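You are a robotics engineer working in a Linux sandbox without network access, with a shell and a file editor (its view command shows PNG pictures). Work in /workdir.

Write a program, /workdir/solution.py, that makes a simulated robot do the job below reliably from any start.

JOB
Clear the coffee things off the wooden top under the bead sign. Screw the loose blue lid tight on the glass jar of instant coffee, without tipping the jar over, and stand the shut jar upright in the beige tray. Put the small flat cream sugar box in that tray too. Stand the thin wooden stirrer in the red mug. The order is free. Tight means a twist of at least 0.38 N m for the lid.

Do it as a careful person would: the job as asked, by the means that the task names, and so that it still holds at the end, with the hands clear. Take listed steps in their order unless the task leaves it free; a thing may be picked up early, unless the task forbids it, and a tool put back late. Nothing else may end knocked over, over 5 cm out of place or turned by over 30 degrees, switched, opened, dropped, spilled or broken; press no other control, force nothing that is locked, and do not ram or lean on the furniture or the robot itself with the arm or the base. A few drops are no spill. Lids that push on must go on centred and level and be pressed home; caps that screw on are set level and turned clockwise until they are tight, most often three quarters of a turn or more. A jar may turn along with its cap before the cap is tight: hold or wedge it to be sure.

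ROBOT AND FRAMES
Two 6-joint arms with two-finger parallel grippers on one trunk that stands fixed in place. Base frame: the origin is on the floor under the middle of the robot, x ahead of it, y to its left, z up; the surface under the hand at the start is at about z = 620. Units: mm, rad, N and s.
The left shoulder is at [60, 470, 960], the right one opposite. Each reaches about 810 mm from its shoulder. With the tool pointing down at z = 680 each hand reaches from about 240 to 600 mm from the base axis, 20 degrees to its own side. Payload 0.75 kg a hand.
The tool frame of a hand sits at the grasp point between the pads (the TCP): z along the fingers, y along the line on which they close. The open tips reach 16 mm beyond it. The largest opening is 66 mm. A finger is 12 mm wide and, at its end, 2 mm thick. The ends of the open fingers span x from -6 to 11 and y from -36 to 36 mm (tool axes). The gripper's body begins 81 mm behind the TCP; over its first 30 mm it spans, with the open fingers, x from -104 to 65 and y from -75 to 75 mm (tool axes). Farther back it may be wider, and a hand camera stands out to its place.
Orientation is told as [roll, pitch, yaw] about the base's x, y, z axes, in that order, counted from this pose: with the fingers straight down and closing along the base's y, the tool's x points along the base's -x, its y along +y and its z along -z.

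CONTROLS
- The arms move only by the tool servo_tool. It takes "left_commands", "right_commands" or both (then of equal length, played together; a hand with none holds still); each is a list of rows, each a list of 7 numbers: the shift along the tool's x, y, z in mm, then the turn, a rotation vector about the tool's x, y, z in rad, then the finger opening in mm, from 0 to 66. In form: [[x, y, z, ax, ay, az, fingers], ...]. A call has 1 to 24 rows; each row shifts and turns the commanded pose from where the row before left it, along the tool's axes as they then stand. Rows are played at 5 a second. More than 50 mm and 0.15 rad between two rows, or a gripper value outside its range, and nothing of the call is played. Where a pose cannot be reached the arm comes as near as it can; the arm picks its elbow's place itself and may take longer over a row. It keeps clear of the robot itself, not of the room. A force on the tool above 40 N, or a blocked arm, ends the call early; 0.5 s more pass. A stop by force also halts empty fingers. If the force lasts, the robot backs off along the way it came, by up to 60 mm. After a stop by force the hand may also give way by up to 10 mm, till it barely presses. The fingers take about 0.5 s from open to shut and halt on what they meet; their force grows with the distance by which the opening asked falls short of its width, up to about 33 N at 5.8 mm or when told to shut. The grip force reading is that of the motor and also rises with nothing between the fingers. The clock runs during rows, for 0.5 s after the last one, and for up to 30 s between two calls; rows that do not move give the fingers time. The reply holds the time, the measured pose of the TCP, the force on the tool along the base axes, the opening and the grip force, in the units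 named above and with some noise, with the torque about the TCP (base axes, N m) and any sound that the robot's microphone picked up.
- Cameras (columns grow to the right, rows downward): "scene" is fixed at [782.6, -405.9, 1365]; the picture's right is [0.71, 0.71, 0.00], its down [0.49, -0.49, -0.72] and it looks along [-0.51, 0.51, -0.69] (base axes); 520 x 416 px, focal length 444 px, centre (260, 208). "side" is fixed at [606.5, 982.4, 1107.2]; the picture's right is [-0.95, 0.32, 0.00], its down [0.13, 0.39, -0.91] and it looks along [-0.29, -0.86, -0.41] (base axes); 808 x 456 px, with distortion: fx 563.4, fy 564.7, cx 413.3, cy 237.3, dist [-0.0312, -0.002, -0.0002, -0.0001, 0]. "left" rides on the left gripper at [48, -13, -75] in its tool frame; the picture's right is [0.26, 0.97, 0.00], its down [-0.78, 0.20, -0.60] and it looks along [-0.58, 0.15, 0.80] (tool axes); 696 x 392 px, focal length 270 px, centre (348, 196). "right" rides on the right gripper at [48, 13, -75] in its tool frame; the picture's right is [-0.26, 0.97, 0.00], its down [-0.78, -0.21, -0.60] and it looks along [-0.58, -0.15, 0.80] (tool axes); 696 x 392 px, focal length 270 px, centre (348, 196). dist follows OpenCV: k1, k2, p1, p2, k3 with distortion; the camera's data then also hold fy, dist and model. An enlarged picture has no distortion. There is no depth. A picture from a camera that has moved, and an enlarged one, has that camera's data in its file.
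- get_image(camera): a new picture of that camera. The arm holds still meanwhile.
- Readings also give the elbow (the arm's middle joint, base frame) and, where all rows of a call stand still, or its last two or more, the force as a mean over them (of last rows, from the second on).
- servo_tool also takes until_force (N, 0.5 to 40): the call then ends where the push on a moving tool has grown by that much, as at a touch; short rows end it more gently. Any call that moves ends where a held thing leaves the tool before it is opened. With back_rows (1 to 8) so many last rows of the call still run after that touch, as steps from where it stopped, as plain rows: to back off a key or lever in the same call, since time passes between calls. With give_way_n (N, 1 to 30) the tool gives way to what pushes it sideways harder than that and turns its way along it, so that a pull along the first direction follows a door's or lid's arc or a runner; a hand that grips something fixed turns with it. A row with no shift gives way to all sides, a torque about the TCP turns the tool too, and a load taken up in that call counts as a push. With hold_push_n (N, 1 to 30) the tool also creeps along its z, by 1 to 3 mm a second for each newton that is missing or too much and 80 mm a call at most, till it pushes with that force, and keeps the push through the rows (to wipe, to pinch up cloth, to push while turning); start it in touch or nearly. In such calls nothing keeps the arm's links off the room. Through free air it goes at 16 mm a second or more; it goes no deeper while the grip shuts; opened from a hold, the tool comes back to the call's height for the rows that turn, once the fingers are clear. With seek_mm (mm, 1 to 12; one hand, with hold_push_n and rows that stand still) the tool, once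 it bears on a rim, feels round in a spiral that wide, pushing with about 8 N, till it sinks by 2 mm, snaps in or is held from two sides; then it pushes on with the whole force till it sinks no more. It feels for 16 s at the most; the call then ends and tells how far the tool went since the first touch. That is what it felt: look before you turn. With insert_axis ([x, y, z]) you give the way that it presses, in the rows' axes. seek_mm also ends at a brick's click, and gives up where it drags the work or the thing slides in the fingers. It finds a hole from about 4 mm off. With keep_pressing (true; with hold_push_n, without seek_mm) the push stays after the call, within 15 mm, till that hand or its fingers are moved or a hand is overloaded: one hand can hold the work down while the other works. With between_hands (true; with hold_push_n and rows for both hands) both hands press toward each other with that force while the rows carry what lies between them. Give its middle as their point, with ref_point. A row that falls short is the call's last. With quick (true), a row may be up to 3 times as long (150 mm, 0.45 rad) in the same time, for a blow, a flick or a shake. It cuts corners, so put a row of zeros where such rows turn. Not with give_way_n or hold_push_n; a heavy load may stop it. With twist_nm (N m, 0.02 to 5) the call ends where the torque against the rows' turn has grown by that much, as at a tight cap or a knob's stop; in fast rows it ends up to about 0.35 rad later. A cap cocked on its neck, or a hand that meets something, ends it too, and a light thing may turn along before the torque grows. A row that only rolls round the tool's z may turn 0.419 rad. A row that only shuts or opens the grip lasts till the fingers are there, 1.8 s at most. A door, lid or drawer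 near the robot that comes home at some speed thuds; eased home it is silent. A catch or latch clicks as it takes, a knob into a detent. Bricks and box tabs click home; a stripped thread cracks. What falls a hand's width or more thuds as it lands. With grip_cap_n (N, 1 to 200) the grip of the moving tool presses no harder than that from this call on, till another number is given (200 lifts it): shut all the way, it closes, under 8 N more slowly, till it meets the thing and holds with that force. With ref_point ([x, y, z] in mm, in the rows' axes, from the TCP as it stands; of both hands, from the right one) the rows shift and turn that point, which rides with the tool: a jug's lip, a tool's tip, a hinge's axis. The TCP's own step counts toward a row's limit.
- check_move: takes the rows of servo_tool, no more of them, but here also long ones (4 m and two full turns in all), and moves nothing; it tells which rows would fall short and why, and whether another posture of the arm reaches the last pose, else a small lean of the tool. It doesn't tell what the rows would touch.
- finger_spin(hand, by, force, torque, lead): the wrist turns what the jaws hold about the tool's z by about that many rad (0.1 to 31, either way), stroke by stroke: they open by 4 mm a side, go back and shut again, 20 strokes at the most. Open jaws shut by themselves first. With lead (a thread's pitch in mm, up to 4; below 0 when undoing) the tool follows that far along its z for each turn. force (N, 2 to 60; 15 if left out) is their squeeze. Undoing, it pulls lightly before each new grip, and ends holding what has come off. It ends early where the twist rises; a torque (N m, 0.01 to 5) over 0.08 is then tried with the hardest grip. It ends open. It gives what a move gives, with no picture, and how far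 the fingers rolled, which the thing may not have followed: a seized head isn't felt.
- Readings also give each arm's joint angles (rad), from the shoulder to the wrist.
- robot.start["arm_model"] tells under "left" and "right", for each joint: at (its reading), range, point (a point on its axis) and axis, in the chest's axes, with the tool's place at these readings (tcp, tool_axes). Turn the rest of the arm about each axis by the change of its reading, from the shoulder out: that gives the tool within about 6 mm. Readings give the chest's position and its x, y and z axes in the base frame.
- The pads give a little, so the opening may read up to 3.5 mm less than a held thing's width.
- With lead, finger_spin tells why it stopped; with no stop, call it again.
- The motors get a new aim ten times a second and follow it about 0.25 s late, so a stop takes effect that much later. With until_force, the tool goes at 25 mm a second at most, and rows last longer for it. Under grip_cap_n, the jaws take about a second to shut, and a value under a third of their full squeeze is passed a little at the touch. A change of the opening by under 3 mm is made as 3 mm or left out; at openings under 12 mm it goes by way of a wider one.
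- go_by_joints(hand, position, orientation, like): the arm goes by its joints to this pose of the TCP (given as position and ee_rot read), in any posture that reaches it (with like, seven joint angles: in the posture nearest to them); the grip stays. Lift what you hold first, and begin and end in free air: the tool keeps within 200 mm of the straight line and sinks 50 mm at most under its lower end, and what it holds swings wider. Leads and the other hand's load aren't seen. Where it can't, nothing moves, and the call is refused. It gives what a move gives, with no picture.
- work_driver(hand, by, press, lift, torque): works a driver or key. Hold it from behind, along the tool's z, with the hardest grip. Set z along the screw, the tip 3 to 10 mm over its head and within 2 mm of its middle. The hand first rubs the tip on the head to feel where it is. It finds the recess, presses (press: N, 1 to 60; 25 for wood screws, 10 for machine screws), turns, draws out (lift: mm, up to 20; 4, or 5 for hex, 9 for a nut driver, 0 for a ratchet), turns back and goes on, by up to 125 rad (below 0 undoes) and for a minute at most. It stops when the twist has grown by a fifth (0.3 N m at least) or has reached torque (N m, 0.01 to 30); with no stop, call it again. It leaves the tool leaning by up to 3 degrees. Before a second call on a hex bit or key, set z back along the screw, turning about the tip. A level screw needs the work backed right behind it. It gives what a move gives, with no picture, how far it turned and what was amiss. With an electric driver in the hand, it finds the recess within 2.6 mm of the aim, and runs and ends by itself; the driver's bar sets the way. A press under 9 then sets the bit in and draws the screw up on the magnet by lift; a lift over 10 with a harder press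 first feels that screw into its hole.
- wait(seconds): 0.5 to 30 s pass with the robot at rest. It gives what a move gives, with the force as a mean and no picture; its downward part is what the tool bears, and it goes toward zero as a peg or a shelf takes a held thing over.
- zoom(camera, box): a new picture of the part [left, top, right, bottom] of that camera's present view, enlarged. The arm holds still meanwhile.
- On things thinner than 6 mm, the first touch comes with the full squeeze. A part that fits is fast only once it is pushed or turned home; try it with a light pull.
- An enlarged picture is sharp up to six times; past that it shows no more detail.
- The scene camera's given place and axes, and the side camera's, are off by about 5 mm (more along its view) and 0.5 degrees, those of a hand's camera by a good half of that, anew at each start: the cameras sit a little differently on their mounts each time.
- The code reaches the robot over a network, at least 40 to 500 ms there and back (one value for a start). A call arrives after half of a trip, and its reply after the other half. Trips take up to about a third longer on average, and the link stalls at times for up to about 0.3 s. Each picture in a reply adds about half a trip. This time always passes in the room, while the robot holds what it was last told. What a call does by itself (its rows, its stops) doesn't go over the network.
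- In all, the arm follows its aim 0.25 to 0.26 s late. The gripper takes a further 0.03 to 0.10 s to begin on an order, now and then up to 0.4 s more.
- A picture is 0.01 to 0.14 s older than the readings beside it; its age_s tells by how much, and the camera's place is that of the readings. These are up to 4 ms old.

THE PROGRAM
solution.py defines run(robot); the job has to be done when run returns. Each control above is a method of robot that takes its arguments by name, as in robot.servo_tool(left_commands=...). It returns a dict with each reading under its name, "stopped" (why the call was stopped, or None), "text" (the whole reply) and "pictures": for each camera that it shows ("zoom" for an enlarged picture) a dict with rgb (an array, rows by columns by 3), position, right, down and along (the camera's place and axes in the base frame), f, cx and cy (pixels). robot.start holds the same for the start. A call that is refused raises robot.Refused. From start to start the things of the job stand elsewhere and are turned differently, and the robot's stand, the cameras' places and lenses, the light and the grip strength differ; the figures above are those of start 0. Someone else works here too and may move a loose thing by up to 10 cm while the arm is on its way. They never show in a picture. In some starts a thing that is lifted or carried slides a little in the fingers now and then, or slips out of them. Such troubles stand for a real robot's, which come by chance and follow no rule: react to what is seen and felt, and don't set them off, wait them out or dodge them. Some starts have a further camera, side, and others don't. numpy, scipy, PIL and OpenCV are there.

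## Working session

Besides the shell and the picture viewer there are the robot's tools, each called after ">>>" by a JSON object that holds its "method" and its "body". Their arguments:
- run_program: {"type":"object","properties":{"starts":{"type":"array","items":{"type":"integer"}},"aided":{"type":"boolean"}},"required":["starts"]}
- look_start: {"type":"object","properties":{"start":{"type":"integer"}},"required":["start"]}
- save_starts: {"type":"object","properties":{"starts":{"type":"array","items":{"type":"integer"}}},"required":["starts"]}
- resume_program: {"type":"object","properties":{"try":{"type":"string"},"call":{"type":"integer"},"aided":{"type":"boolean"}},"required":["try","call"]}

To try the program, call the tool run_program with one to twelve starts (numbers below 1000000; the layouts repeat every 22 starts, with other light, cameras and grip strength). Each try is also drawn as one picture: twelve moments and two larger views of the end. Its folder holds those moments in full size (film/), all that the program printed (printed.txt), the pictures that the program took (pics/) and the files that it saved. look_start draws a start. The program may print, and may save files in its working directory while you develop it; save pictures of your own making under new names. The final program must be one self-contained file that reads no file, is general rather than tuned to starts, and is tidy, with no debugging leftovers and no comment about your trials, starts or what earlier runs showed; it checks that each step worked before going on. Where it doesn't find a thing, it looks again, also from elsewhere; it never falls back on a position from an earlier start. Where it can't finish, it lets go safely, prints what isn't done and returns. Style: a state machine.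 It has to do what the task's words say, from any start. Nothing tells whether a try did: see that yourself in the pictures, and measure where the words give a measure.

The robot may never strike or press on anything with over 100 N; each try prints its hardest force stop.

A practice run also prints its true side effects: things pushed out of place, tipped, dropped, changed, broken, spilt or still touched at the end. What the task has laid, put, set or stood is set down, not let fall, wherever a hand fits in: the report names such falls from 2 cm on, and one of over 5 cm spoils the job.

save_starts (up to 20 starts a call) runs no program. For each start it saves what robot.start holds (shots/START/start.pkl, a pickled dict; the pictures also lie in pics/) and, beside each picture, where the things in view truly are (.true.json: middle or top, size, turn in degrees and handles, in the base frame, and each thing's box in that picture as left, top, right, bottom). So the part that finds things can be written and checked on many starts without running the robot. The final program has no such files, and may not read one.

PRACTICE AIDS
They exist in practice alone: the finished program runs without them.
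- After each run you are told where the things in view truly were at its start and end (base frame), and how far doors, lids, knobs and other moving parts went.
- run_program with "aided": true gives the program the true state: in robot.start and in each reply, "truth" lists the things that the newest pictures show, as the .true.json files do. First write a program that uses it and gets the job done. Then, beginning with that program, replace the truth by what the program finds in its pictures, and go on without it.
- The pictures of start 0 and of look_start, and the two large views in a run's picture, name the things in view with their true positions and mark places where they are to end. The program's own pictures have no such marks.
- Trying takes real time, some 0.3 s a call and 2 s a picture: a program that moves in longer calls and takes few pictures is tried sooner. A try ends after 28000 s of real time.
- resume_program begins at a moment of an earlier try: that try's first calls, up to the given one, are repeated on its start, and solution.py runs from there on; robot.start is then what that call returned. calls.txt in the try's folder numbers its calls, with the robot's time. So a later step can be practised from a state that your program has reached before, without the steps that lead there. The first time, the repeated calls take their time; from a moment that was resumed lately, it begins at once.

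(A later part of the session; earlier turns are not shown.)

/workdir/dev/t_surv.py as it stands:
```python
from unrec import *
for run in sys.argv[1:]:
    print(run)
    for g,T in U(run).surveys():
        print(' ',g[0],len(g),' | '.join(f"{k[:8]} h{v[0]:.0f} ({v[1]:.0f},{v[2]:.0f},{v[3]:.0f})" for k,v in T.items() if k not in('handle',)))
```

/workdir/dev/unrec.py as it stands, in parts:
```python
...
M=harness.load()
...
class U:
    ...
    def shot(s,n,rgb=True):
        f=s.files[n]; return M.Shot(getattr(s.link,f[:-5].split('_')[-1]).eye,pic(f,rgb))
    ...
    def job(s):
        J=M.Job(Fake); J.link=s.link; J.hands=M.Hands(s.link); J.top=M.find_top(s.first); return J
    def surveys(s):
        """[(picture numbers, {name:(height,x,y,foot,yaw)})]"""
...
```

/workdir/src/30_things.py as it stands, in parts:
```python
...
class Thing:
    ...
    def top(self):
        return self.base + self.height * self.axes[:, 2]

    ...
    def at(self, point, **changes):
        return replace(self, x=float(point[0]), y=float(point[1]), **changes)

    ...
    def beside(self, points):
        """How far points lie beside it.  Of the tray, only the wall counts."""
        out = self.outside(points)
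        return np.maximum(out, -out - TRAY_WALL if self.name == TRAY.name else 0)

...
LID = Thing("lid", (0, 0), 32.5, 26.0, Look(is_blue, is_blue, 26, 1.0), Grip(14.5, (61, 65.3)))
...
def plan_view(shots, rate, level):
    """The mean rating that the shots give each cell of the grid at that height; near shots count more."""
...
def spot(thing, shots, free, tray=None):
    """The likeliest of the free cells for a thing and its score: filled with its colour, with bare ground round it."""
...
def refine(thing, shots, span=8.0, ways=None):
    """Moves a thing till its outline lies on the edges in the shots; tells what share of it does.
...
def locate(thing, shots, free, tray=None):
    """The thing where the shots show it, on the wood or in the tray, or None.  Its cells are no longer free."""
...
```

```bash
cd /workdir; cmp solution.py dev/solution_065.py && echo "solution.py unchanged"; ls runs | tail -14 | tr '\n' ' '
```

```text
solution.py unchanged
063_start99 064_start97 065_start100 065_start102 065_start104 065_start105 065_start106 065_start107 065_start108 065_start109 065_start111 065_start112 065_start113 065_start114 
```

>>> {"method": "run_program", "body": {"starts": [115,116,117,118,119,120,121,122,123,124,126,127], "aided": false}}

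```text
start 115: the program ran to its end; ended at 567 s after 456 calls; force stops 0; side effects: none; picture: runs/066_start115/film.png
truly, at the start (base frame, mm): coffee jar middle [264.0, 69.0, 701.0], turned -71.0 degrees; wooden stirrer middle [283.0, -276.0, 622.0], turned -175.0 degrees; staff mug0 top [449.0, -234.0, 626.0], turned -150.0 degrees; finished work tray top [544.0, 359.0, 622.0], turned 80.0 degrees; sugar box middle [506.0, 61.0, 626.0], turned -153.0 degrees; mug middle [433.0, -243.0, 668.0], turned -150.0 degrees; lid middle [310.0, -40.0, 633.0], turned -90.0 degrees; letter S bead middle [786.0, -103.0, 859.0], turned -62.0 degrees; letter S bead middle [786.0, -69.0, 859.0], turned -98.0 degrees; letter T bead middle [786.0, -166.0, 859.0], turned -98.0 degrees; letter R bead middle [786.0, -6.0, 859.0], turned -62.0 degrees; letter T bead middle [786.0, -200.0, 859.0], turned -62.0 degrees; letter M bead middle [786.0, -103.0, 786.0], turned -62.0 degrees; letter R bead middle [787.0, 28.0, 859.0], turned -98.0 degrees; letter M bead middle [786.0, -69.0, 786.0], turned -98.0 degrees; letter N bead middle [786.0, -166.0, 786.0], turned -98.0 degrees
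truly, at the end (base frame, mm): coffee jar middle [553.0, 424.0, 705.0], turned -3.0 degrees; wooden stirrer middle [453.0, -228.0, 680.0], turned -134.0 degrees; staff mug0 top [449.0, -234.0, 626.0], turned -150.0 degrees; finished work tray top [544.0, 359.0, 622.0], turned 80.0 degrees; sugar box middle [536.0, 306.0, 630.0], turned -152.0 degrees; lid middle [553.0, 424.0, 778.0], turned 71.0 degrees; mug middle [433.0, -243.0, 668.0], turned -150.0 degrees; capsule machine crank middle [580.0, -630.0, 901.0], turned to 0.0 degrees (shut 0.0, open 1110.0); hopper capsule middle [649.0, -570.0, 1065.0], turned -91.0 degrees; finished work tray middle [544.0, 359.0, 640.0], turned 80.0 degrees; hopper capsule middle [649.0, -620.0, 1065.0], turned -90.0 degrees; hopper capsule middle [700.0, -570.0, 1065.0], turned -90.0 degrees
truly, parts that move: top third small parts cabinet drawer slides from 0 (shut) to 125 (open) mm: 0 at the start, 0 to 0 on the way, 0 at the end; top right small parts cabinet drawer slides from 0 (shut) to 125 (open) mm: 0 at the start, 0 to 0 on the way, 0 at the end; top second small parts cabinet drawer slides from 0 (shut) to 125 (open) mm: 0 at the start, 0 to 0 on the way, 0 at the end; top plan chest drawer slides from 0 (shut) to 613 (open) mm: 0 at the start, 0 to 0 on the way, 0 at the end; second top third small parts cabinet drawer slides from 0 (shut) to 125 (open) mm: 0 at the start, 0 to 0 on the way, 0 at the end; second top second small parts cabinet drawer slides from 0 (shut) to 125 (open) mm: 0 at the start, 0 to 0 on the way, 0 at the end; capsule machine crank turns from 0 (shut) to 1110 (open) degrees: 0 at the start, 0 to 0 on the way, 0 at the end; top left small parts cabinet drawer slides from 0 (shut) to 125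 (open) mm: 0 at the start, 0 to 0 on the way, 0 at the end
Setback: the sugar box is not where it was expected.
The job is done.

start 116: the program ran to its end; ended at 549 s after 431 calls; force stops 0; side effects: none; picture: runs/066_start116/film.png
truly, at the start (base frame, mm): coffee jar middle [373.0, 69.0, 701.0], turned 120.0 degrees; wooden stirrer middle [443.0, -253.0, 622.0], turned -151.0 degrees; staff mug0 top [523.0, -54.0, 626.0], turned -56.0 degrees; finished work tray top [461.0, 395.0, 622.0], turned -115.0 degrees; sugar box middle [485.0, 128.0, 626.0], turned 1.0 degrees; lid middle [310.0, -40.0, 633.0], turned -90.0 degrees; mug middle [533.0, -70.0, 668.0], turned -56.0 degrees; finished work tray middle [461.0, 395.0, 640.0], turned -115.0 degrees; button middle [787.0, 327.0, 853.0], turned -105.0 degrees; button middle [787.0, 361.0, 853.0], turned 131.0 degrees; star charm middle [785.0, 265.0, 853.0], turned 148.0 degrees; star charm middle [787.0, 229.0, 853.0], turned -88.0 degrees; round bead middle [787.0, 424.0, 860.0], turned -122.0 degrees; round bead middle [787.0, 458.0, 860.0], turned 114.0 degrees
truly, at the end (base frame, mm): coffee jar middle [484.0, 448.0, 705.0], turned 148.0 degrees; wooden stirrer middle [518.0, -59.0, 680.0], turned 35.0 degrees; staff mug0 top [523.0, -54.0, 626.0], turned -56.0 degrees; finished work tray top [461.0, 395.0, 622.0], turned -115.0 degrees; sugar box middle [440.0, 346.0, 630.0], turned 27.0 degrees; lid middle [484.0, 448.0, 777.0], turned 149.0 degrees; finished work tray middle [461.0, 395.0, 640.0], turned -115.0 degrees; capsule machine crank middle [580.0, -630.0, 901.0], turned to 0.0 degrees (shut 0.0, open 1110.0); hopper capsule middle [649.0, -570.0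, 1065.0], turned -91.0 degrees; hopper capsule middle [649.0, -620.0, 1065.0], turned -90.0 degrees; mug middle [533.0, -70.0, 668.0], turned -56.0 degrees
truly, parts that move: top third small parts cabinet drawer slides from 0 (shut) to 125 (open) mm: 0 at the start, 0 to 0 on the way, 0 at the end; top right small parts cabinet drawer slides from 0 (shut) to 125 (open) mm: 0 at the start, 0 to 0 on the way, 0 at the end; top second small parts cabinet drawer slides from 0 (shut) to 125 (open) mm: 0 at the start, 0 to 0 on the way, 0 at the end; second third small parts cabinet drawer slides from 0 (shut) to 125 (open) mm: 0 at the start, 0 to 0 on the way, 0 at the end; second right small parts cabinet drawer slides from 0 (shut) to 125 (open) mm: 0 at the start, 0 to 0 on the way, 0 at the end; second top third small parts cabinet drawer slides from 0 (shut) to 125 (open) mm: 0 at the start, 0 to 0 on the way, 0 at the end; second top second small parts cabinet drawer slides from 0 (shut) to 125 (open) mm: 0 at the start, 0 to 0 on the way, 0 at the end; top plan chest drawer slides from 0 (shut) to 613 (open) mm: 0 at the start, 0 to 0 on the way, 0 at the end
The job is done.

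start 117: the program ran to its end; ended at 701 s after 480 calls; force stops 0; side effects: none; picture: runs/066_start117/film.png
truly, at the start (base frame, mm): coffee jar middle [359.0, 121.0, 701.0], turned -57.0 degrees; wooden stirrer middle [363.0, -198.0, 622.0], turned -90.0 degrees; staff mug0 top [487.0, -182.0, 626.0], turned 106.0 degrees; finished work tray top [455.0, 340.0, 622.0], turned 85.0 degrees; sugar box middle [559.0, 120.0, 626.0], turned 110.0 degrees; mug middle [482.0, -164.0, 668.0], turned 106.0 degrees; lid middle [360.0, 10.0, 633.0], turned -90.0 degrees; finished work tray middle [455.0, 340.0, 640.0], turned 85.0 degrees; letter T bead middle [836.0, -116.0, 859.0], turned -98.0 degrees; letter T bead middle [836.0, -150.0, 859.0], turned -62.0 degrees; letter S bead middle [836.0, -53.0, 859.0], turned -62.0 degrees; letter S bead middle [836.0, -19.0, 859.0], turned -98.0 degrees; letter U bead middle [836.0, -213.0, 859.0], turned -98.0 degrees
truly, at the end (base frame, mm): coffee jar middle [462.0, 396.0, 705.0], turned -35.0 degrees; wooden stirrer middle [504.0, -170.0, 688.0], turned -140.0 degrees; staff mug0 top [487.0, -182.0, 626.0], turned 106.0 degrees; finished work tray top [455.0, 340.0, 622.0], turned 85.0 degrees; sugar box middle [455.0, 273.0, 630.0], turned 104.0 degrees; lid middle [462.0, 396.0, 778.0], turned -172.0 degrees; finished work tray middle [455.0, 340.0, 640.0], turned 85.0 degrees; mug middle [482.0, -164.0, 668.0], turned 106.0 degrees
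truly, parts that move: top right small parts cabinet drawer slides from 0 (shut) to 125 (open) mm: 0 at the start, 0 to 0 on the way, 0 at the end; top third small parts cabinet drawer slides from 0 (shut) to 125 (open) mm: 0 at the start, 0 to 0 on the way, 0 at the end; top plan chest drawer slides from 0 (shut) to 613 (open) mm: 0 at the start, 0 to 0 on the way, 0 at the end; top second small parts cabinet drawer slides from 0 (shut) to 125 (open) mm: 0 at the start, 0 to 0 on the way, 0 at the end; capsule machine crank turns from 0 (shut) to 1110 (open) degrees: 0 at the start, 0 to 0 on the way, 0 at the end; second plan chest drawer slides from 0 (shut) to 613 (open) mm: -0 at the start, -0 to -0 on the way, -0 at the end; third plan chest drawer slides from 0 (shut) to 613 (open) mm: 0 at the start, 0 to 0 on the way, 0 at the end
Setback: the lid did not go over the neck.
The job is done.

start 118: the program ran to its end; ended at 737 s after 557 calls; force stops 0; side effects: none; picture: runs/066_start118/film.png
truly, at the start (base frame, mm): coffee jar middle [335.0, 101.0, 701.0], turned 24.0 degrees; wooden stirrer middle [317.0, -241.0, 622.0], turned -18.0 degrees; staff mug0 top [443.0, -109.0, 626.0], turned -177.0 degrees; finished work tray top [363.0, 309.0, 622.0], turned -176.0 degrees; sugar box middle [606.0, 177.0, 626.0], turned 5.0 degrees; lid middle [310.0, -40.0, 633.0], turned -90.0 degrees; mug middle [424.0, -110.0, 668.0], turned -177.0 degrees; button middle [786.0, 327.0, 853.0], turned -105.0 degrees; button middle [786.0, 361.0, 853.0], turned 131.0 degrees; star charm middle [785.0, 265.0, 853.0], turned 148.0 degrees; star charm middle [787.0, 229.0, 853.0], turned -88.0 degrees; round bead middle [787.0, 425.0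, 860.0], turned -122.0 degrees; round bead middle [787.0, 458.0, 860.0], turned 114.0 degrees; finished work tray middle [363.0, 309.0, 640.0], turned -176.0 degrees; round bead middle [787.0, 167.0, 860.0], turned 165.0 degrees; button middle [819.0, 328.0, 853.0], turned 162.0 degrees
truly, at the end (base frame, mm): coffee jar middle [403.0, 315.0, 705.0], turned 32.0 degrees; wooden stirrer middle [456.0, -94.0, 688.0], turned 41.0 degrees; staff mug0 top [443.0, -109.0, 626.0], turned -177.0 degrees; finished work tray top [363.0, 311.0, 622.0], turned -176.0 degrees; sugar box middle [308.0, 303.0, 630.0], turned -75.0 degrees; lid middle [403.0, 315.0, 777.0], turned 174.0 degrees; finished work tray middle [363.0, 311.0, 640.0], turned -176.0 degrees; mug middle [424.0, -110.0, 668.0], turned -177.0 degrees; capsule machine crank middle [580.0, -630.0, 901.0], turned to 0.0 degrees (shut 0.0, open 1110.0)
truly, parts that move: top third small parts cabinet drawer slides from 0 (shut) to 125 (open) mm: 0 at the start, 0 to 0 on the way, 0 at the end; top plan chest drawer slides from 0 (shut) to 613 (open) mm: 0 at the start, 0 to 0 on the way, 0 at the end; capsule machine crank turns from 0 (shut) to 1110 (open) degrees: 0 at the start, 0 to 0 on the way, 0 at the end; top second small parts cabinet drawer slides from 0 (shut) to 125 (open) mm: 0 at the start, 0 to 0 on the way, 0 at the end; top left small parts cabinet drawer slides from 0 (shut) to 125 (open) mm: 0 at the start, 0 to 0 on the way, 0 at the end; second top right small parts cabinet drawer slides from 0 (shut) to 125 (open) mm: 0 at the start, 0 to 0 on the way, 0 at the end; second top third small parts cabinet drawer slides from 0 (shut) to 125 (open) mm: 0 at the start, 0 to 0 on the way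, 0 at the end; second plan chest drawer slides from 0 (shut) to 613 (open) mm: -0 at the start, -0 to -0 on the way, -0 at the end
Setback: the left arm was stopped: stopped in row 3 (left hand): the held thing left the tool; the commanded pose is now the measured one.
Setback: the left arm was stopped: stopped in row 2 (left hand): the held thing left the tool; the commanded pose is now the measured one.
Setback: the jar slipped out of the fingers.
Setback: the stirrer is not where it was expected.
The job is done.

start 119: the program ran to its end; ended at 458 s after 347 calls; force stops 0; side effects: none; picture: runs/066_start119/film.png
truly, at the start (base frame, mm): coffee jar middle [465.0, 99.0, 701.0], turned -27.0 degrees; wooden stirrer middle [372.0, -286.0, 622.0], turned 78.0 degrees; staff mug0 top [506.0, -170.0, 626.0], turned 11.0 degrees; finished work tray top [393.0, 353.0, 622.0], turned 123.0 degrees; sugar box middle [446.0, 6.0, 626.0], turned 84.0 degrees; finished work tray middle [393.0, 353.0, 640.0], turned 123.0 degrees; lid middle [310.0, -40.0, 633.0], turned -90.0 degrees; star charm middle [787.0, 229.0, 853.0], turned -88.0 degrees; star charm middle [785.0, 265.0, 853.0], turned 148.0 degrees; round bead middle [787.0, 167.0, 860.0], turned 165.0 degrees; button middle [787.0, 327.0, 853.0], turned -105.0 degrees; mug middle [524.0, -166.0, 668.0], turned 11.0 degrees; round bead middle [787.0, 133.0, 860.0], turned -71.0 degrees; button middle [787.0, 361.0, 853.0], turned 131.0 degrees; button middle [787.0, 230.0, 780.0], turned -156.0 degrees; button middle [787.0, 264.0, 780.0], turned 80.0 degrees
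truly, at the end (base frame, mm): coffee jar middle [379.0, 140.0, 701.0], turned -64.0 degrees; wooden stirrer middle [372.0, -286.0, 622.0], turned 78.0 degrees; staff mug0 top [506.0, -170.0, 626.0], turned 11.0 degrees; finished work tray top [393.0, 353.0, 622.0], turned 123.0 degrees; sugar box middle [446.0, 6.0, 626.0], turned 84.0 degrees; lid middle [379.0, 140.0, 774.0], turned 114.0 degrees; finished work tray middle [393.0, 353.0, 640.0], turned 123.0 degrees; mug middle [524.0, -166.0, 668.0], turned 11.0 degrees; capsule machine crank middle [580.0, -630.0, 901.0], turned to 0.0 degrees (shut 0.0, open 1110.0)
truly, parts that move: top third small parts cabinet drawer slides from 0 (shut) to 125 (open) mm: 0 at the start, 0 to 0 on the way, 0 at the end; top right small parts cabinet drawer slides from 0 (shut) to 125 (open) mm: 0 at the start, 0 to 0 on the way, 0 at the end; top second small parts cabinet drawer slides from 0 (shut) to 125 (open) mm: 0 at the start, 0 to 0 on the way, 0 at the end; second third small parts cabinet drawer slides from 0 (shut) to 125 (open) mm: 0 at the start, 0 to 0 on the way, 0 at the end; second right small parts cabinet drawer slides from 0 (shut) to 125 (open) mm: 0 at the start, 0 to 0 on the way, 0 at the end; second top third small parts cabinet drawer slides from 0 (shut) to 125 (open) mm: 0 at the start, 0 to 0 on the way, 0 at the end; second top second small parts cabinet drawer slides from 0 (shut) to 125 (open) mm: 0 at the start, 0 to 0 on the way, 0 at the end; top plan chest drawer slides from 0 (shut) to 613 (open) mm: 0 at the start, 0 to 0 on the way, 0 at the end
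Setback: the jar has slid in the fingers.
Not done: stand the jar in the tray; put the sugar box in the tray; stand the stirrer in the mug.

start 120: the program ran to its end; ended at 601 s after 473 calls; force stops 0; side effects: none; picture: runs/066_start120/film.png
truly, at the start (base frame, mm): coffee jar middle [447.0, -24.0, 701.0], turned 7.0 degrees; wooden stirrer middle [393.0, -355.0, 622.0], turned -34.0 degrees; staff mug0 top [596.0, -254.0, 626.0], turned 30.0 degrees; finished work tray top [452.0, 247.0, 622.0], turned 126.0 degrees; sugar box middle [541.0, -117.0, 626.0], turned -107.0 degrees; finished work tray middle [452.0, 247.0, 640.0], turned 126.0 degrees; lid middle [310.0, -140.0, 633.0], turned -90.0 degrees; mug middle [612.0, -245.0, 668.0], turned 30.0 degrees; letter S bead middle [787.0, -202.0, 859.0], turned -62.0 degrees; letter S bead middle [786.0, -168.0, 859.0], turned -98.0 degrees; letter T bead middle [786.0, -265.0, 859.0], turned -98.0 degrees; letter T bead middle [786.0, -299.0, 859.0], turned -62.0 degrees; letter R bead middle [786.0, -105.0, 859.0], turned -62.0 degrees; letter R bead middle [786.0, -71.0, 859.0], turned -98.0 degrees; letter U bead middle [786.0, -362.0, 859.0], turned -98.0 degrees
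truly, at the end (base frame, mm): coffee jar middle [421.0, 292.0, 705.0], turned 19.0 degrees; wooden stirrer middle [602.0, -251.0, 680.0], turned -159.0 degrees; staff mug0 top [596.0, -254.0, 626.0], turned 30.0 degrees; finished work tray top [452.0, 247.0, 622.0], turned 126.0 degrees; sugar box middle [487.0, 198.0, 630.0], turned 167.0 degrees; lid middle [421.0, 292.0, 778.0], turned 69.0 degrees; finished work tray middle [452.0, 247.0, 640.0], turned 126.0 degrees; mug middle [612.0, -245.0, 668.0], turned 30.0 degrees
truly, parts that move: top second small parts cabinet drawer slides from 0 (shut) to 125 (open) mm: 0 at the start, 0 to 0 on the way, 0 at the end; top plan chest drawer slides from 0 (shut) to 613 (open) mm: 0 at the start, 0 to 0 on the way, 0 at the end; second top left small parts cabinet drawer slides from 0 (shut) to 125 (open) mm: 0 at the start, 0 to 0 on the way, 0 at the end; second top second small parts cabinet drawer slides from 0 (shut) to 125 (open) mm: 0 at the start, 0 to 0 on the way, 0 at the end; second second left small parts cabinet drawer slides from 0 (shut) to 125 (open) mm: 0 at the start, 0 to 0 on the way, 0 at the end; top left small parts cabinet drawer slides from 0 (shut) to 125 (open) mm: 0 at the start, 0 to 0 on the way, 0 at the end; second left small parts cabinet drawer slides from 0 (shut) to 125 (open) mm: 0 at the start, 0 to 0 on the way, 0 at the end; second top third small parts cabinet drawer slides from 0 (shut) to 125 (open) mm: 0 at the start, 0 to 0 on the way, 0 at the end
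The job is done.

start 121: the program ran to its end; ended at 731 s after 469 calls; force stops 0; side effects: none; picture: runs/066_start121/film.png
truly, at the start (base frame, mm): coffee jar middle [355.0, -72.0, 701.0], turned 116.0 degrees; wooden stirrer middle [373.0, -272.0, 622.0], turned 23.0 degrees; staff mug0 top [543.0, -313.0, 626.0], turned -161.0 degrees; finished work tray top [499.0, 271.0, 622.0], turned 100.0 degrees; sugar box middle [593.0, -173.0, 626.0], turned 57.0 degrees; mug middle [525.0, -319.0, 668.0], turned -161.0 degrees; lid middle [360.0, -190.0, 633.0], turned -90.0 degrees; finished work tray middle [499.0, 271.0, 640.0], turned 100.0 degrees; letter S bead middle [836.0, -218.0, 859.0], turned -98.0 degrees; letter S bead middle [837.0, -252.0, 859.0], turned -62.0 degrees; letter R bead middle [836.0, -155.0, 859.0], turned -62.0 degrees; letter T bead middle [836.0, -315.0, 859.0], turned -98.0 degrees; letter R bead middle [836.0, -121.0, 859.0], turned -98.0 degrees; letter T bead middle [836.0, -349.0, 859.0], turned -62.0 degrees
truly, at the end (base frame, mm): coffee jar middle [491.0, 327.0, 705.0], turned 165.0 degrees; wooden stirrer middle [560.0, -322.0, 688.0], turned -25.0 degrees; staff mug0 top [543.0, -313.0, 626.0], turned -161.0 degrees; finished work tray top [499.0, 271.0, 622.0], turned 99.0 degrees; sugar box middle [514.0, 201.0, 630.0], turned 152.0 degrees; lid middle [491.0, 327.0, 777.0], turned 92.0 degrees; mug middle [525.0, -319.0, 668.0], turned -161.0 degrees; finished work tray middle [499.0, 271.0, 640.0], turned 99.0 degrees
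truly, parts that move: top second small parts cabinet drawer slides from 0 (shut) to 125 (open) mm: 0 at the start, 0 to 0 on the way, 0 at the end; top left small parts cabinet drawer slides from 0 (shut) to 125 (open) mm: 0 at the start, 0 to 0 on the way, 0 at the end; top plan chest drawer slides from 0 (shut) to 613 (open) mm: 0 at the start, 0 to 0 on the way, 0 at the end; second plan chest drawer slides from 0 (shut) to 613 (open) mm: -0 at the start, -0 to -0 on the way, -0 at the end; third plan chest drawer slides from 0 (shut) to 613 (open) mm: 0 at the start, 0 to 0 on the way, 0 at the end; second left small parts cabinet drawer slides from 0 (shut) to 125 (open) mm: 0 at the start, 0 to 0 on the way, 0 at the end; third second small parts cabinet drawer slides from 0 (shut) to 125 (open) mm: 0 at the start, 0 to 0 on the way, 0 at the end; bottom second small parts cabinet drawer slides from 0 (shut) to 125 (open) mm: 0 at the start, 0 to 0 on the way, 0 at the end
The job is done.

start 122: the program ran to its end; ended at 470 s after 375 calls; force stops 0; side effects: none; picture: runs/066_start122/film.png
truly, at the start (base frame, mm): coffee jar middle [442.0, 150.0, 701.0], turned -29.0 degrees; wooden stirrer middle [286.0, -103.0, 622.0], turned -8.0 degrees; staff mug0 top [432.0, -172.0, 626.0], turned 12.0 degrees; finished work tray top [440.0, 412.0, 622.0], turned -38.0 degrees; sugar box middle [413.0, 37.0, 626.0], turned -91.0 degrees; mug middle [450.0, -168.0, 668.0], turned 12.0 degrees; lid middle [310.0, 10.0, 633.0], turned -90.0 degrees; finished work tray middle [440.0, 412.0, 640.0], turned -38.0 degrees
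truly, at the end (base frame, mm): coffee jar middle [398.0, 448.0, 705.0], turned -4.0 degrees; wooden stirrer middle [436.0, -153.0, 688.0], turned 81.0 degrees; staff mug0 top [432.0, -172.0, 626.0], turned 12.0 degrees; finished work tray top [440.0, 412.0, 622.0], turned -38.0 degrees; sugar box middle [485.0, 378.0, 630.0], turned -16.0 degrees; lid middle [398.0, 448.0, 777.0], turned 132.0 degrees; capsule machine crank middle [580.0, -580.0, 901.0], turned to 0.0 degrees (shut 0.0, open 1110.0); mug middle [450.0, -168.0, 668.0], turned 12.0 degrees; finished work tray middle [440.0, 412.0, 640.0], turned -38.0 degrees; hopper capsule middle [649.0, -520.0, 1065.0], turned -91.0 degrees
truly, parts that move: capsule machine crank turns from 0 (shut) to 1110 (open) degrees: 0 at the start, 0 to 0 on the way, 0 at the end; top right small parts cabinet drawer slides from 0 (shut) to 125 (open) mm: 0 at the start, 0 to 0 on the way, 0 at the end; top third small parts cabinet drawer slides from 0 (shut) to 125 (open) mm: 0 at the start, 0 to 0 on the way, 0 at the end; top plan chest drawer slides from 0 (shut) to 613 (open) mm: 0 at the start, 0 to 0 on the way, 0 at the end; second top third small parts cabinet drawer slides from 0 (shut) to 125 (open) mm: 0 at the start, 0 to 0 on the way, 0 at the end; second top second small parts cabinet drawer slides from 0 (shut) to 125 (open) mm: 0 at the start, 0 to 0 on the way, 0 at the end; second second third small parts cabinet drawer slides from 0 (shut) to 125 (open) mm: 0 at the start, 0 to 0 on the way, 0 at the end; top second small parts cabinet drawer slides from 0 (shut) to 125 (open) mm: 0 at the start, 0 to 0 on the way, 0 at the end
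The job is done.

start 123: the program ran to its end; ended at 546 s after 430 calls; force stops 0; side effects: none; picture: runs/066_start123/film.png
truly, at the start (base frame, mm): coffee jar middle [327.0, 47.0, 701.0], turned 180.0 degrees; wooden stirrer middle [262.0, -226.0, 622.0], turned 127.0 degrees; staff mug0 top [491.0, -212.0, 626.0], turned 24.0 degrees; finished work tray top [348.0, 363.0, 622.0], turned -101.0 degrees; sugar box middle [565.0, 122.0, 626.0], turned 161.0 degrees; finished work tray middle [348.0, 363.0, 640.0], turned -101.0 degrees; lid middle [310.0, -40.0, 633.0], turned -90.0 degrees; star charm middle [785.0, 265.0, 853.0], turned 148.0 degrees; star charm middle [787.0, 229.0, 853.0], turned -88.0 degrees; button middle [787.0, 327.0, 853.0], turned -105.0 degrees; round bead middle [787.0, 167.0, 860.0], turned 165.0 degrees; button middle [787.0, 361.0, 853.0], turned 131.0 degrees; round bead middle [787.0, 133.0, 860.0], turned -71.0 degrees; button middle [787.0, 264.0, 780.0], turned 80.0 degrees; button middle [787.0, 230.0, 780.0], turned -156.0 degrees; mug middle [508.0, -204.0, 668.0], turned 24.0 degrees
truly, at the end (base frame, mm): coffee jar middle [356.0, 420.0, 705.0], turned -153.0 degrees; wooden stirrer middle [496.0, -205.0, 680.0], turned -152.0 degrees; staff mug0 top [491.0, -212.0, 626.0], turned 24.0 degrees; finished work tray top [347.0, 364.0, 622.0], turned -101.0 degrees; sugar box middle [338.0, 310.0, 630.0], turned 63.0 degrees; lid middle [356.0, 420.0, 778.0], turned 166.0 degrees; finished work tray middle [347.0, 364.0, 640.0], turned -101.0 degrees; mug middle [508.0, -205.0, 668.0], turned 24.0 degrees
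truly, parts that move: top third small parts cabinet drawer slides from 0 (shut) to 125 (open) mm: 0 at the start, 0 to 0 on the way, 0 at the end; top right small parts cabinet drawer slides from 0 (shut) to 125 (open) mm: 0 at the start, 0 to 0 on the way, 0 at the end; top plan chest drawer slides from 0 (shut) to 613 (open) mm: 0 at the start, 0 to 0 on the way, 0 at the end; top second small parts cabinet drawer slides from 0 (shut) to 125 (open) mm: 0 at the start, 0 to 0 on the way, 0 at the end; top left small parts cabinet drawer slides from 0 (shut) to 125 (open) mm: 0 at the start, 0 to 0 on the way, 0 at the end; second top right small parts cabinet drawer slides from 0 (shut) to 125 (open) mm: 0 at the start, 0 to 0 on the way, 0 at the end; capsule machine crank turns from 0 (shut) to 1110 (open) degrees: 0 at the start, 0 to 0 on the way, 0 at the end; second plan chest drawer slides from 0 (shut) to 613 (open) mm: -0 at the start, -0 to -0 on the way, -0 at the end
The job is done.

start 124: the program ran to its end; ended at 577 s after 416 calls; force stops 0; side effects: none; picture: runs/066_start124/film.png
truly, at the start (base frame, mm): coffee jar middle [309.0, 63.0, 701.0], turned 91.0 degrees; wooden stirrer middle [318.0, -144.0, 622.0], turned -36.0 degrees; staff mug0 top [453.0, -70.0, 626.0], turned -3.0 degrees; finished work tray top [328.0, 333.0, 622.0], turned 79.0 degrees; sugar box middle [547.0, 150.0, 626.0], turned 57.0 degrees; lid middle [310.0, -40.0, 633.0], turned -90.0 degrees; mug middle [472.0, -71.0, 668.0], turned -3.0 degrees; finished work tray middle [328.0, 333.0, 640.0], turned 79.0 degrees; star charm middle [785.0, 265.0, 853.0], turned 148.0 degrees; button middle [786.0, 327.0, 853.0], turned -105.0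 degrees; star charm middle [787.0, 229.0, 853.0], turned -88.0 degrees; button middle [786.0, 361.0, 853.0], turned 131.0 degrees; round bead middle [787.0, 167.0, 860.0], turned 165.0 degrees; round bead middle [787.0, 425.0, 860.0], turned -122.0 degrees; round bead middle [787.0, 328.0, 787.0], turned -173.0 degrees; button middle [786.0, 264.0, 780.0], turned 80.0 degrees
truly, at the end (base frame, mm): coffee jar middle [336.0, 386.0, 705.0], turned 114.0 degrees; wooden stirrer middle [469.0, -57.0, 688.0], turned 39.0 degrees; staff mug0 top [453.0, -70.0, 626.0], turned -3.0 degrees; finished work tray top [328.0, 333.0, 622.0], turned 79.0 degrees; sugar box middle [319.0, 281.0, 630.0], turned -12.0 degrees; lid middle [336.0, 386.0, 778.0], turned 159.0 degrees; finished work tray middle [328.0, 333.0, 640.0], turned 79.0 degrees; capsule machine crank middle [580.0, -630.0, 901.0], turned to 0.0 degrees (shut 0.0, open 1110.0); hopper capsule middle [649.0, -569.0, 1065.0], turned -91.0 degrees; mug middle [472.0, -71.0, 668.0], turned -3.0 degrees; hopper capsule middle [649.0, -620.0, 1065.0], turned -90.0 degrees
truly, parts that move: top third small parts cabinet drawer slides from 0 (shut) to 125 (open) mm: 0 at the start, 0 to 0 on the way, 0 at the end; top right small parts cabinet drawer slides from 0 (shut) to 125 (open) mm: 0 at the start, 0 to 0 on the way, 0 at the end; second top second small parts cabinet drawer slides from 0 (shut) to 125 (open) mm: 0 at the start, 0 to 0 on the way, 0 at the end; second top third small parts cabinet drawer slides from 0 (shut) to 125 (open) mm: 0 at the start, 0 to 0 on the way, 0 at the end; capsule machine crank turns from 0 (shut) to 1110 (open) degrees: 0 at the start, 0 to 0 on the way, 0 at the end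; top second small parts cabinet drawer slides from 0 (shut) to 125 (open) mm: 0 at the start, 0 to 0 on the way, 0 at the end; top left small parts cabinet drawer slides from 0 (shut) to 125 (open) mm: 0 at the start, 0 to 0 on the way, 0 at the end; second second small parts cabinet drawer slides from 0 (shut) to 125 (open) mm: 0 at the start, 0 to 0 on the way, 0 at the end
The job is done.

start 126: the program ran to its end; ended at 580 s after 449 calls; force stops 0; side effects: none; picture: runs/066_start126/film.png
truly, at the start (base frame, mm): coffee jar middle [305.0, 74.0, 701.0], turned -9.0 degrees; wooden stirrer middle [296.0, -305.0, 622.0], turned -46.0 degrees; staff mug0 top [498.0, -151.0, 626.0], turned 32.0 degrees; finished work tray top [392.0, 359.0, 622.0], turned 113.0 degrees; sugar box middle [459.0, 55.0, 626.0], turned 98.0 degrees; finished work tray middle [392.0, 359.0, 640.0], turned 113.0 degrees; lid middle [310.0, -40.0, 633.0], turned -90.0 degrees; button middle [787.0, 327.0, 853.0], turned -105.0 degrees; star charm middle [785.0, 265.0, 853.0], turned 148.0 degrees; button middle [787.0, 361.0, 853.0], turned 131.0 degrees; star charm middle [787.0, 229.0, 853.0], turned -88.0 degrees; round bead middle [787.0, 327.0, 787.0], turned -173.0 degrees; round bead middle [787.0, 424.0, 860.0], turned -122.0 degrees; round bead middle [787.0, 167.0, 860.0], turned 165.0 degrees; button middle [787.0, 264.0, 780.0], turned 80.0 degrees; round bead middle [787.0, 361.0, 787.0], turned 63.0 degrees
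truly, at the end (base frame, mm): coffee jar middle [373.0, 409.0, 705.0], turned 21.0 degrees; wooden stirrer middle [514.0, -139.0, 688.0], turned 39.0 degrees; staff mug0 top [498.0, -151.0, 626.0], turned 32.0 degrees; finished work tray top [392.0, 359.0, 622.0], turned 113.0 degrees; sugar box middle [534.0, -11.0, 626.0], turned 100.0 degrees; lid middle [373.0, 409.0, 777.0], turned 83.0 degrees; finished work tray middle [392.0, 359.0, 640.0], turned 113.0 degrees; mug middle [514.0, -141.0, 668.0], turned 32.0 degrees; capsule machine crank middle [580.0, -630.0, 901.0], turned to 0.0 degrees (shut 0.0, open 1110.0); hopper capsule middle [649.0, -570.0, 1065.0], turned -91.0 degrees
truly, parts that move: top third small parts cabinet drawer slides from 0 (shut) to 125 (open) mm: 0 at the start, 0 to 0 on the way, 0 at the end; top right small parts cabinet drawer slides from 0 (shut) to 125 (open) mm: 0 at the start, 0 to 0 on the way, 0 at the end; top second small parts cabinet drawer slides from 0 (shut) to 125 (open) mm: 0 at the start, 0 to 0 on the way, 0 at the end; second third small parts cabinet drawer slides from 0 (shut) to 125 (open) mm: 0 at the start, 0 to 0 on the way, 0 at the end; second second third small parts cabinet drawer slides from 0 (shut) to 125 (open) mm: 0 at the start, 0 to 0 on the way, 0 at the end; top plan chest drawer slides from 0 (shut) to 613 (open) mm: 0 at the start, 0 to 0 on the way, 0 at the end; capsule machine crank turns from 0 (shut) to 1110 (open) degrees: 0 at the start, 0 to 0 on the way, 0 at the end; top left small parts cabinet drawer slides from 0 (shut) to 125 (open) mm: 0 at the start, 0 to 0 on the way, 0 at the end
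Setback: the sugar box is not where it was expected.
Setback: the fingers missed the stirrer.
Not done: put the sugar box in the tray.

start 127: the program ran to its end; ended at 697 s after 468 calls; force stops 0; side effects: none; picture: runs/066_start127/film.png
truly, at the start (base frame, mm): coffee jar middle [384.0, 48.0, 701.0], turned 94.0 degrees; wooden stirrer middle [312.0, -369.0, 622.0], turned -131.0 degrees; staff mug0 top [548.0, -280.0, 626.0], turned -71.0 degrees; finished work tray top [484.0, 267.0, 622.0], turned 114.0 degrees; sugar box middle [483.0, 47.0, 626.0], turned 119.0 degrees; lid middle [310.0, -90.0, 633.0], turned -90.0 degrees; mug middle [554.0, -298.0, 668.0], turned -71.0 degrees; letter S bead middle [786.0, -153.0, 859.0], turned -62.0 degrees; letter T bead middle [786.0, -216.0, 859.0], turned -98.0 degrees; letter S bead middle [786.0, -119.0, 859.0], turned -98.0 degrees; letter T bead middle [786.0, -250.0, 859.0], turned -62.0 degrees; finished work tray middle [484.0, 267.0, 640.0], turned 114.0 degrees; letter R bead middle [786.0, -56.0, 859.0], turned -62.0 degrees; letter U bead middle [786.0, -313.0, 859.0], turned -98.0 degrees; letter M bead middle [786.0, -153.0, 786.0], turned -62.0 degrees; letter N bead middle [786.0, -216.0, 786.0], turned -98.0 degrees
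truly, at the end (base frame, mm): coffee jar middle [460.0, 321.0, 705.0], turned 99.0 degrees; wooden stirrer middle [555.0, -276.0, 680.0], turned -167.0 degrees; staff mug0 top [548.0, -280.0, 626.0], turned -71.0 degrees; finished work tray top [484.0, 267.0, 622.0], turned 114.0 degrees; sugar box middle [505.0, 213.0, 630.0], turned 154.0 degrees; lid middle [460.0, 321.0, 778.0], turned -115.0 degrees; mug middle [554.0, -298.0, 668.0], turned -71.0 degrees; finished work tray middle [484.0, 267.0, 640.0], turned 114.0 degrees; capsule machine crank middle [580.0, -680.0, 901.0], turned to 0.0 degrees (shut 0.0, open 1110.0); hopper capsule middle [649.0, -620.0, 1065.0], turned -91.0 degrees
truly, parts that move: top plan chest drawer slides from 0 (shut) to 613 (open) mm: 0 at the start, 0 to 0 on the way, 0 at the end; second top second small parts cabinet drawer slides from 0 (shut) to 125 (open) mm: 0 at the start, 0 to 0 on the way, 0 at the end; top left small parts cabinet drawer slides from 0 (shut) to 125 (open) mm: 0 at the start, 0 to 0 on the way, 0 at the end; second top right small parts cabinet drawer slides from 0 (shut) to 125 (open) mm: 0 at the start, 0 to 0 on the way, 0 at the end; second top third small parts cabinet drawer slides from 0 (shut) to 125 (open) mm: 0 at the start, 0 to 0 on the way, 0 at the end; capsule machine crank turns from 0 (shut) to 1110 (open) degrees: 0 at the start, 0 to 0 on the way, 0 at the end; second plan chest drawer slides from 0 (shut) to 613 (open) mm: -0 at the start, -0 to -0 on the way, -0 at the end; third plan chest drawer slides from 0 (shut) to 613 (open) mm: 0 at the start, 0 to 0 on the way, 0 at the end
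Setback: the sugar box is not where it was expected.
The job is done.
```

View /workdir/runs/066_start119/film.png

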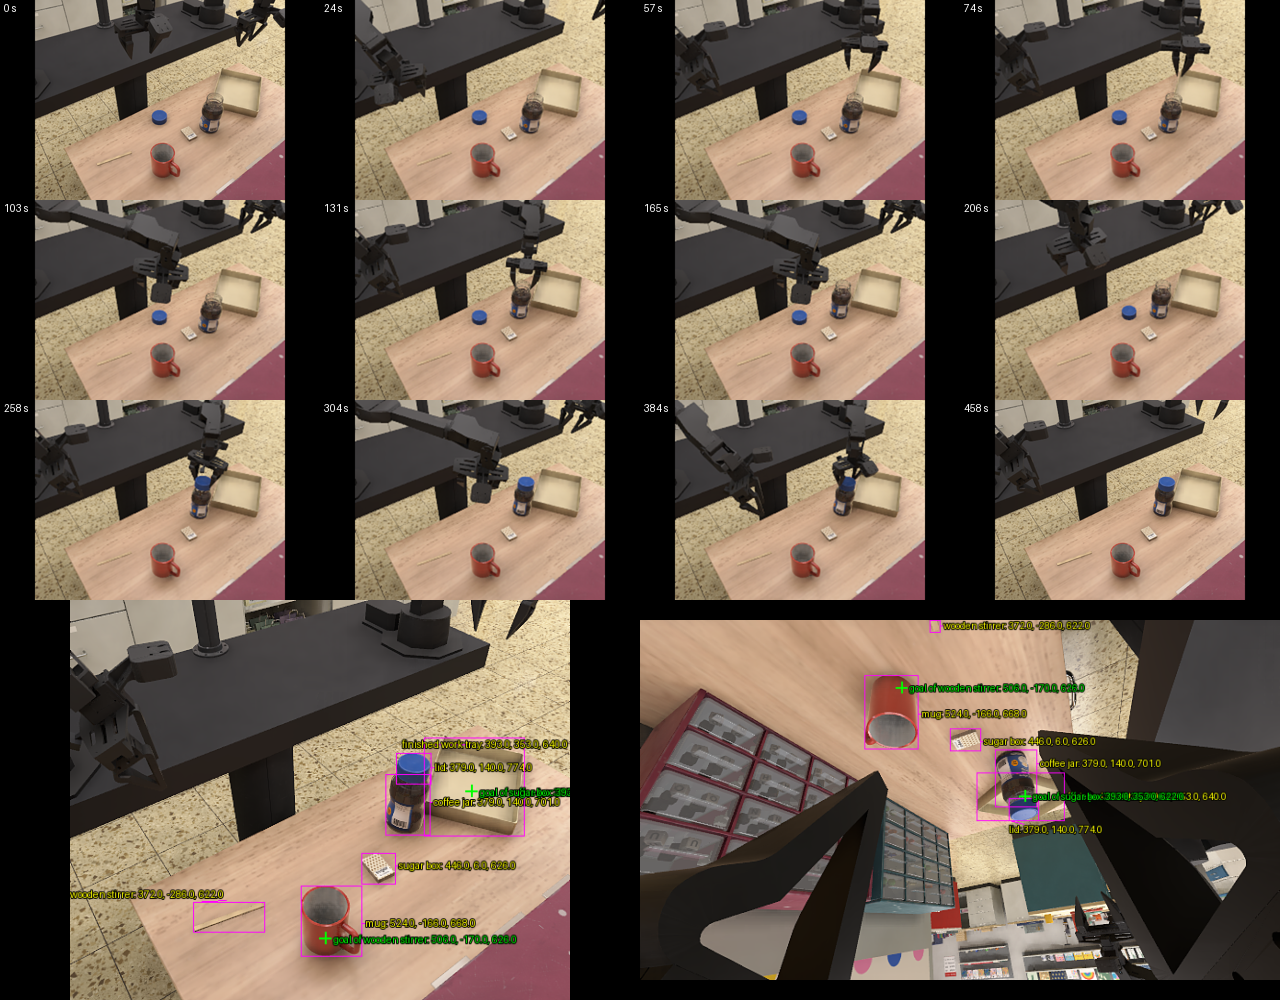

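```bash
cd /workdir/dev; timeout 560 python3 t_surv.py 066_start119 066_start126 2>&1 | cut -c1-230; cat unrec.py; cat t_replan.py
```

```text
066_start119
  5 16 tray h40 (389,350,620) | mug h95 (501,-174,620) | jar h163 (459,96,620) | lid h26 (304,-42,620) | sugar bo h12 (440,3,620) | stirrer h4 (365,-289,620)
  76 8 tray h40 (389,350,620) | mug h95 (501,-174,620) | jar h163 (456,93,620) | lid h26 (303,-42,620) | sugar bo h12 (440,3,620) | stirrer h4 (364,-289,620)
  141 8 tray h40 (389,350,620) | mug h95 (502,-174,620) | jar h163 (376,117,620) | lid h26 (304,-42,620) | sugar bo h12 (440,3,620) | stirrer h4 (365,-289,620)
  198 8 tray h40 (388,350,620) | mug h95 (502,-174,620) | jar h163 (376,117,620) | lid h26 (305,8,620) | sugar bo h12 (440,3,620) | stirrer h4 (365,-288,620)
  265 8 tray h40 (388,350,620) | mug h95 (502,-174,620) | jar h167 (371,135,620) | sugar bo h12 (440,3,620) | stirrer h4 (365,-288,620)
  350 16 tray h40 (389,350,620) | mug h95 (501,-173,620) | jar h163 (378,112,620) | sugar bo h12 (440,3,620) | stirrer h4 (364,-289,620)
066_start126
  5 16 tray h40 (394,357,620) | mug h95 (498,-153,620) | jar h163 (306,70,620) | lid h26 (308,-41,620) | sugar bo h12 (458,53,620) | stirrer h4 (293,-306,620)
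  68 8 tray h40 (394,357,620) | mug h95 (498,-154,620) | jar h163 (306,70,620) | lid h26 (308,-41,620) | sugar bo h12 (533,-13,620) | stirrer h4 (293,-306,620)
  128 8 tray h40 (394,357,620) | mug h95 (498,-154,620) | jar h163 (376,116,620) | lid h26 (308,-41,620) | sugar bo h12 (533,-13,620) | stirrer h4 (293,-306,620)
  186 8 tray h40 (394,357,620) | mug h95 (498,-154,620) | jar h163 (376,116,620) | lid h26 (308,7,620) | sugar bo h12 (532,-13,620) | stirrer h4 (293,-306,620)
  253 8 tray h40 (394,357,620) | mug h95 (498,-154,620) | jar h167 (374,117,620) | sugar bo h12 (532,-13,620) | stirrer h4 (293,-306,620)
  323 8 tray h40 (394,357,620) | mug h95 (498,-154,620) | jar h167 (376,116,620) | sugar bo h12 (533,-13,620) | stirrer h4 (293,-306,620)
  375 8 tray h40 (394,357,620) | mug h95 (498,-154,620) | jar h167 (375,407,624) | sugar bo h12 (532,-13,620) | stirrer h4 (293,-306,620)
  417 8 tray h40 (394,357,620) | mug h95 (498,-154,620) | jar h167 (375,407,624) | sugar bo h12 (532,-13,620) | stirrer h4 (293,-306,620)
  476 8 tray h40 (394,357,620) | mug h95 (498,-154,620) | jar h167 (374,406,624) | sugar bo h12 (532,-13,620) | stirrer h4 (498,-154,626)
"""Rebuilds a run from its pictures alone: calibration, surveys and the close looks that followed them."""
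import sys; sys.path.insert(0,'/workdir/dev')
import harness, numpy as np, pickle, os, glob, json, cv2, io, contextlib, dataclasses
np.set_printoptions(precision=2,suppress=True,linewidth=200); cv2.setNumThreads(1)
M=harness.load()
START=pickle.load(open('/workdir/shots/0/start.pkl','rb'))
class Fake:
    start=START
def pic(f,rgb=True):
    d={k:np.array(v) if isinstance(v,list) else v for k,v in json.load(open(f)).items()}
    d['rgb']=cv2.imread(f[:-4]+'png')[...,::-1].copy() if rgb else None; return d
class U:
    def __init__(s,run):
        s.run=run; s.dir=f'/workdir/runs/{run}'; s.link=M.Link(Fake)
        s.files=sorted((int(os.path.basename(f).split('_')[0]),f) for f in glob.glob(s.dir+'/pics/*_left.json')+glob.glob(s.dir+'/pics/*_right.json'))
        s.files=dict(x for x in s.files if x[0]>0); s.ns=list(s.files)
        first=[s.shot(n) for n in s.ns[:16]]
        for arm in s.link.arms: M.learn_look(arm.eye,[x for x in first if x.eye is arm.eye])
        f=s.dir+'/cal.pkl'
        if not os.path.exists(f):
            C=M.Calibration(s.link.arms,first); C.apply(); pickle.dump(C.unknowns,open(f,'wb'))
        for arm,p in zip(s.link.arms,pickle.load(open(f,'rb')).reshape(2,-1)): arm.chain,arm.eye.error=M.Chain(arm.side,p[:11]),p[11:]
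        s.first=first
    def shot(s,n,rgb=True):
        f=s.files[n]; return M.Shot(getattr(s.link,f[:-5].split('_')[-1]).eye,pic(f,rgb))
    def pose(s,n):
        sh=s.shot(n,False); return sh.eye.arm.chain.forward(sh.joints)
    def groups(s):
        out=[]
        for n in s.ns:
            arm=s.shot(n,False).eye.arm; p=s.pose(n)
            d=[np.linalg.norm(p[0]-M.view_pose(arm,v)[0])+100*np.linalg.norm(M.to_rotvec(p[1].T@M.view_pose(arm,v)[1])) for v in M.VIEWS]
            k=int(np.argmin(d))
            if d[k]>45: continue
            if k==0 and arm.side=='left': out.append([])
            if out: out[-1].append(n)
        return [g for g in out if len(g)>=8]
    def job(s):
        J=M.Job(Fake); J.link=s.link; J.hands=M.Hands(s.link); J.top=M.find_top(s.first); return J
    def surveys(s):
        """[(picture numbers, {name:(height,x,y,foot,yaw)})]"""
        f=s.dir+'/surveys.pkl'
        if not os.path.exists(f):
            J=s.job(); out=[]
            for g in s.groups():
                with contextlib.redirect_stdout(io.StringIO()): J.recognise([s.shot(n) for n in g])
                out.append((g,{k:(t.height,t.x,t.y,t.foot,t.yaw) for k,t in J.things.items()}))
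            pickle.dump(out,open(f,'wb'))
        return pickle.load(open(f,'rb'))
    def looks(s,kind):
        """(picture number, thing as surveyed) for the two close looks before each grasp of that kind"""
        S=s.surveys()
        for (g,T),end in zip(S,[g[0] for g,_ in S[1:]]+[1e9]):
            if kind.name not in T: continue
            h,x,y,foot,yaw=T[kind.name]; t=kind.at((x,y),foot=foot,yaw=yaw); got=0
            for n in [n for n in s.ns if g[-1]<n<end][:8]:
                p=s.pose(n)
                if got<2 and p[0][2]<foot+kind.height+125 and np.linalg.norm(p[0]-t.top)<(165 if got==0 else 95) and kind.at((x,y),yaw=yaw).outside(p[0]+p[1][:,2]*((p[0][2]-foot-kind.height/2)/-p[1][2,2]))<35: got+=1; yield n,t
if __name__=='__main__':
    for run in sys.argv[1:]:
        u=U(run); print(run,len(u.surveys()),[n for n,_ in u.looks(M.BOX)],[n for n,_ in u.looks(M.STIRRER)],flush=True)
"""t_replan.py RUN K [tight]: the plan after survey K of an unrecorded run"""
from unrec import *
def replan(run,k,tight):
    u=U(run); J=u.job(); g,T=u.surveys()[k]
    with contextlib.redirect_stdout(io.StringIO()): J.recognise([u.shot(n) for n in g])
    J.tight=tight; J.set_down={'jar','sugar box'}
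    for step,m in J.choices():
        p=step(M.Planner(u.link,J.things,m))
        if p: break
    print(step.__name__,m,p.pick.round(2),*([p.arm.side,p.lift,p.place.round(2)] if isinstance(p,M.Transfer) else []))
    return u,J,p
if __name__=='__main__': replan(sys.argv[1],int(sys.argv[2]),len(sys.argv)>3)
```

```bash
cd /workdir/dev; cat > t_119.py <<'E'
from unrec import *
u=U('066_start119'); J=u.job(); S=u.surveys()
for k in (4,5):
  g=S[k][0]
  for gg in (g[:8],g):
    shots=[u.shot(n) for n in gg]
    free=J.top.copy(); tray=M.locate(M.TRAY,shots,free); mug=M.locate(M.MUG,shots,free)
    sc,jar=M.spot(M.JAR,shots,free,tray)
    print(k,len(gg),'jar',round(sc,2),jar.base,'tray dist of truth',tray.beside(np.array([374,137.,620])))
    q,l=M.refine(M.LID.at(jar.base,foot=jar.top[2]-11),shots,16,M.SHIFTS); print('  lid',q,l.base)
    q,l=M.refine(M.LID.at((374,137),foot=jar.top[2]-11),shots,16,M.SHIFTS); print('  lid from truth',q,l.base)
shots=[u.shot(n) for n in S[5][0][:8]]
ims=[]
for lv in (0,55,110):
    v=M.plan_view(shots,M.is_jar,620+lv); ims.append(v)
ims.append(M.plan_view(shots,M.is_blue,620+155)); ims.append(M.plan_view(shots,M.is_wood,620)); ims.append(free.astype(np.float32))
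sl=(slice(30,130),slice(170,300))
a=np.vstack([np.hstack([(255*i[sl].clip(0,1)).astype(np.uint8) for i in ims[j:j+3]]) for j in (0,3)])
a=cv2.cvtColor(cv2.resize(a,None,fx=3,fy=3,interpolation=cv2.INTER_NEAREST),cv2.COLOR_GRAY2BGR)
for j in range(6):
    c=(int(((137+560)/3-170+130*(j%3))*3),int(((374-150)/3-30+100*(j//3))*3)); cv2.circle(a,c,40,(0,0,255),1)
cv2.imwrite('t.png',a)
E
rm -f t.png; python3 t_119.py
```

```text
   tray 620 score 0.88 quality 0.95 [388.5 350.2 620. ]
   mug 620 score 0.45 quality 0.85 [ 501.5 -174.   620. ]
4 8 jar 0.62 [372. 115. 620.] tray dist of truth 51.35655970113372
  lid 0.7607142857142857 [371.41 134.56 756.89]
  lid from truth 1.0 [371.33 137.59 761.33]
   tray 620 score 0.88 quality 0.95 [388.5 350.2 620. ]
   mug 620 score 0.45 quality 0.85 [ 501.5 -174.   620. ]
4 8 jar 0.62 [372. 115. 620.] tray dist of truth 51.35655970113372
  lid 0.7607142857142857 [371.41 134.56 756.89]
  lid from truth 1.0 [371.33 137.59 761.33]
   tray 620 score 0.87 quality 0.96 [388.5 350.5 620. ]
   mug 620 score 0.45 quality 0.83 [ 501.3 -174.   620. ]
5 8 jar 0.59 [375. 112. 620.] tray dist of truth 51.60695460077499
  lid 0.40893470790378006 [375.   131.56 752.44]
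  lid from truth 0.9608540925266904 [373.7  138.78 760.44]
   tray 620 score 0.86 quality 0.93 [388.5 350.5 620. ]
   mug 620 score 0.44 quality 0.82 [ 501.2 -173.5  620. ]
5 16 jar 0.54 [378. 112. 620.] tray dist of truth 51.616255825439474
  lid 0.37971391417425226 [372.07 131.56 763.11]
  lid from truth 0.9987096774193548 [373.7  138.48 759.26]
```

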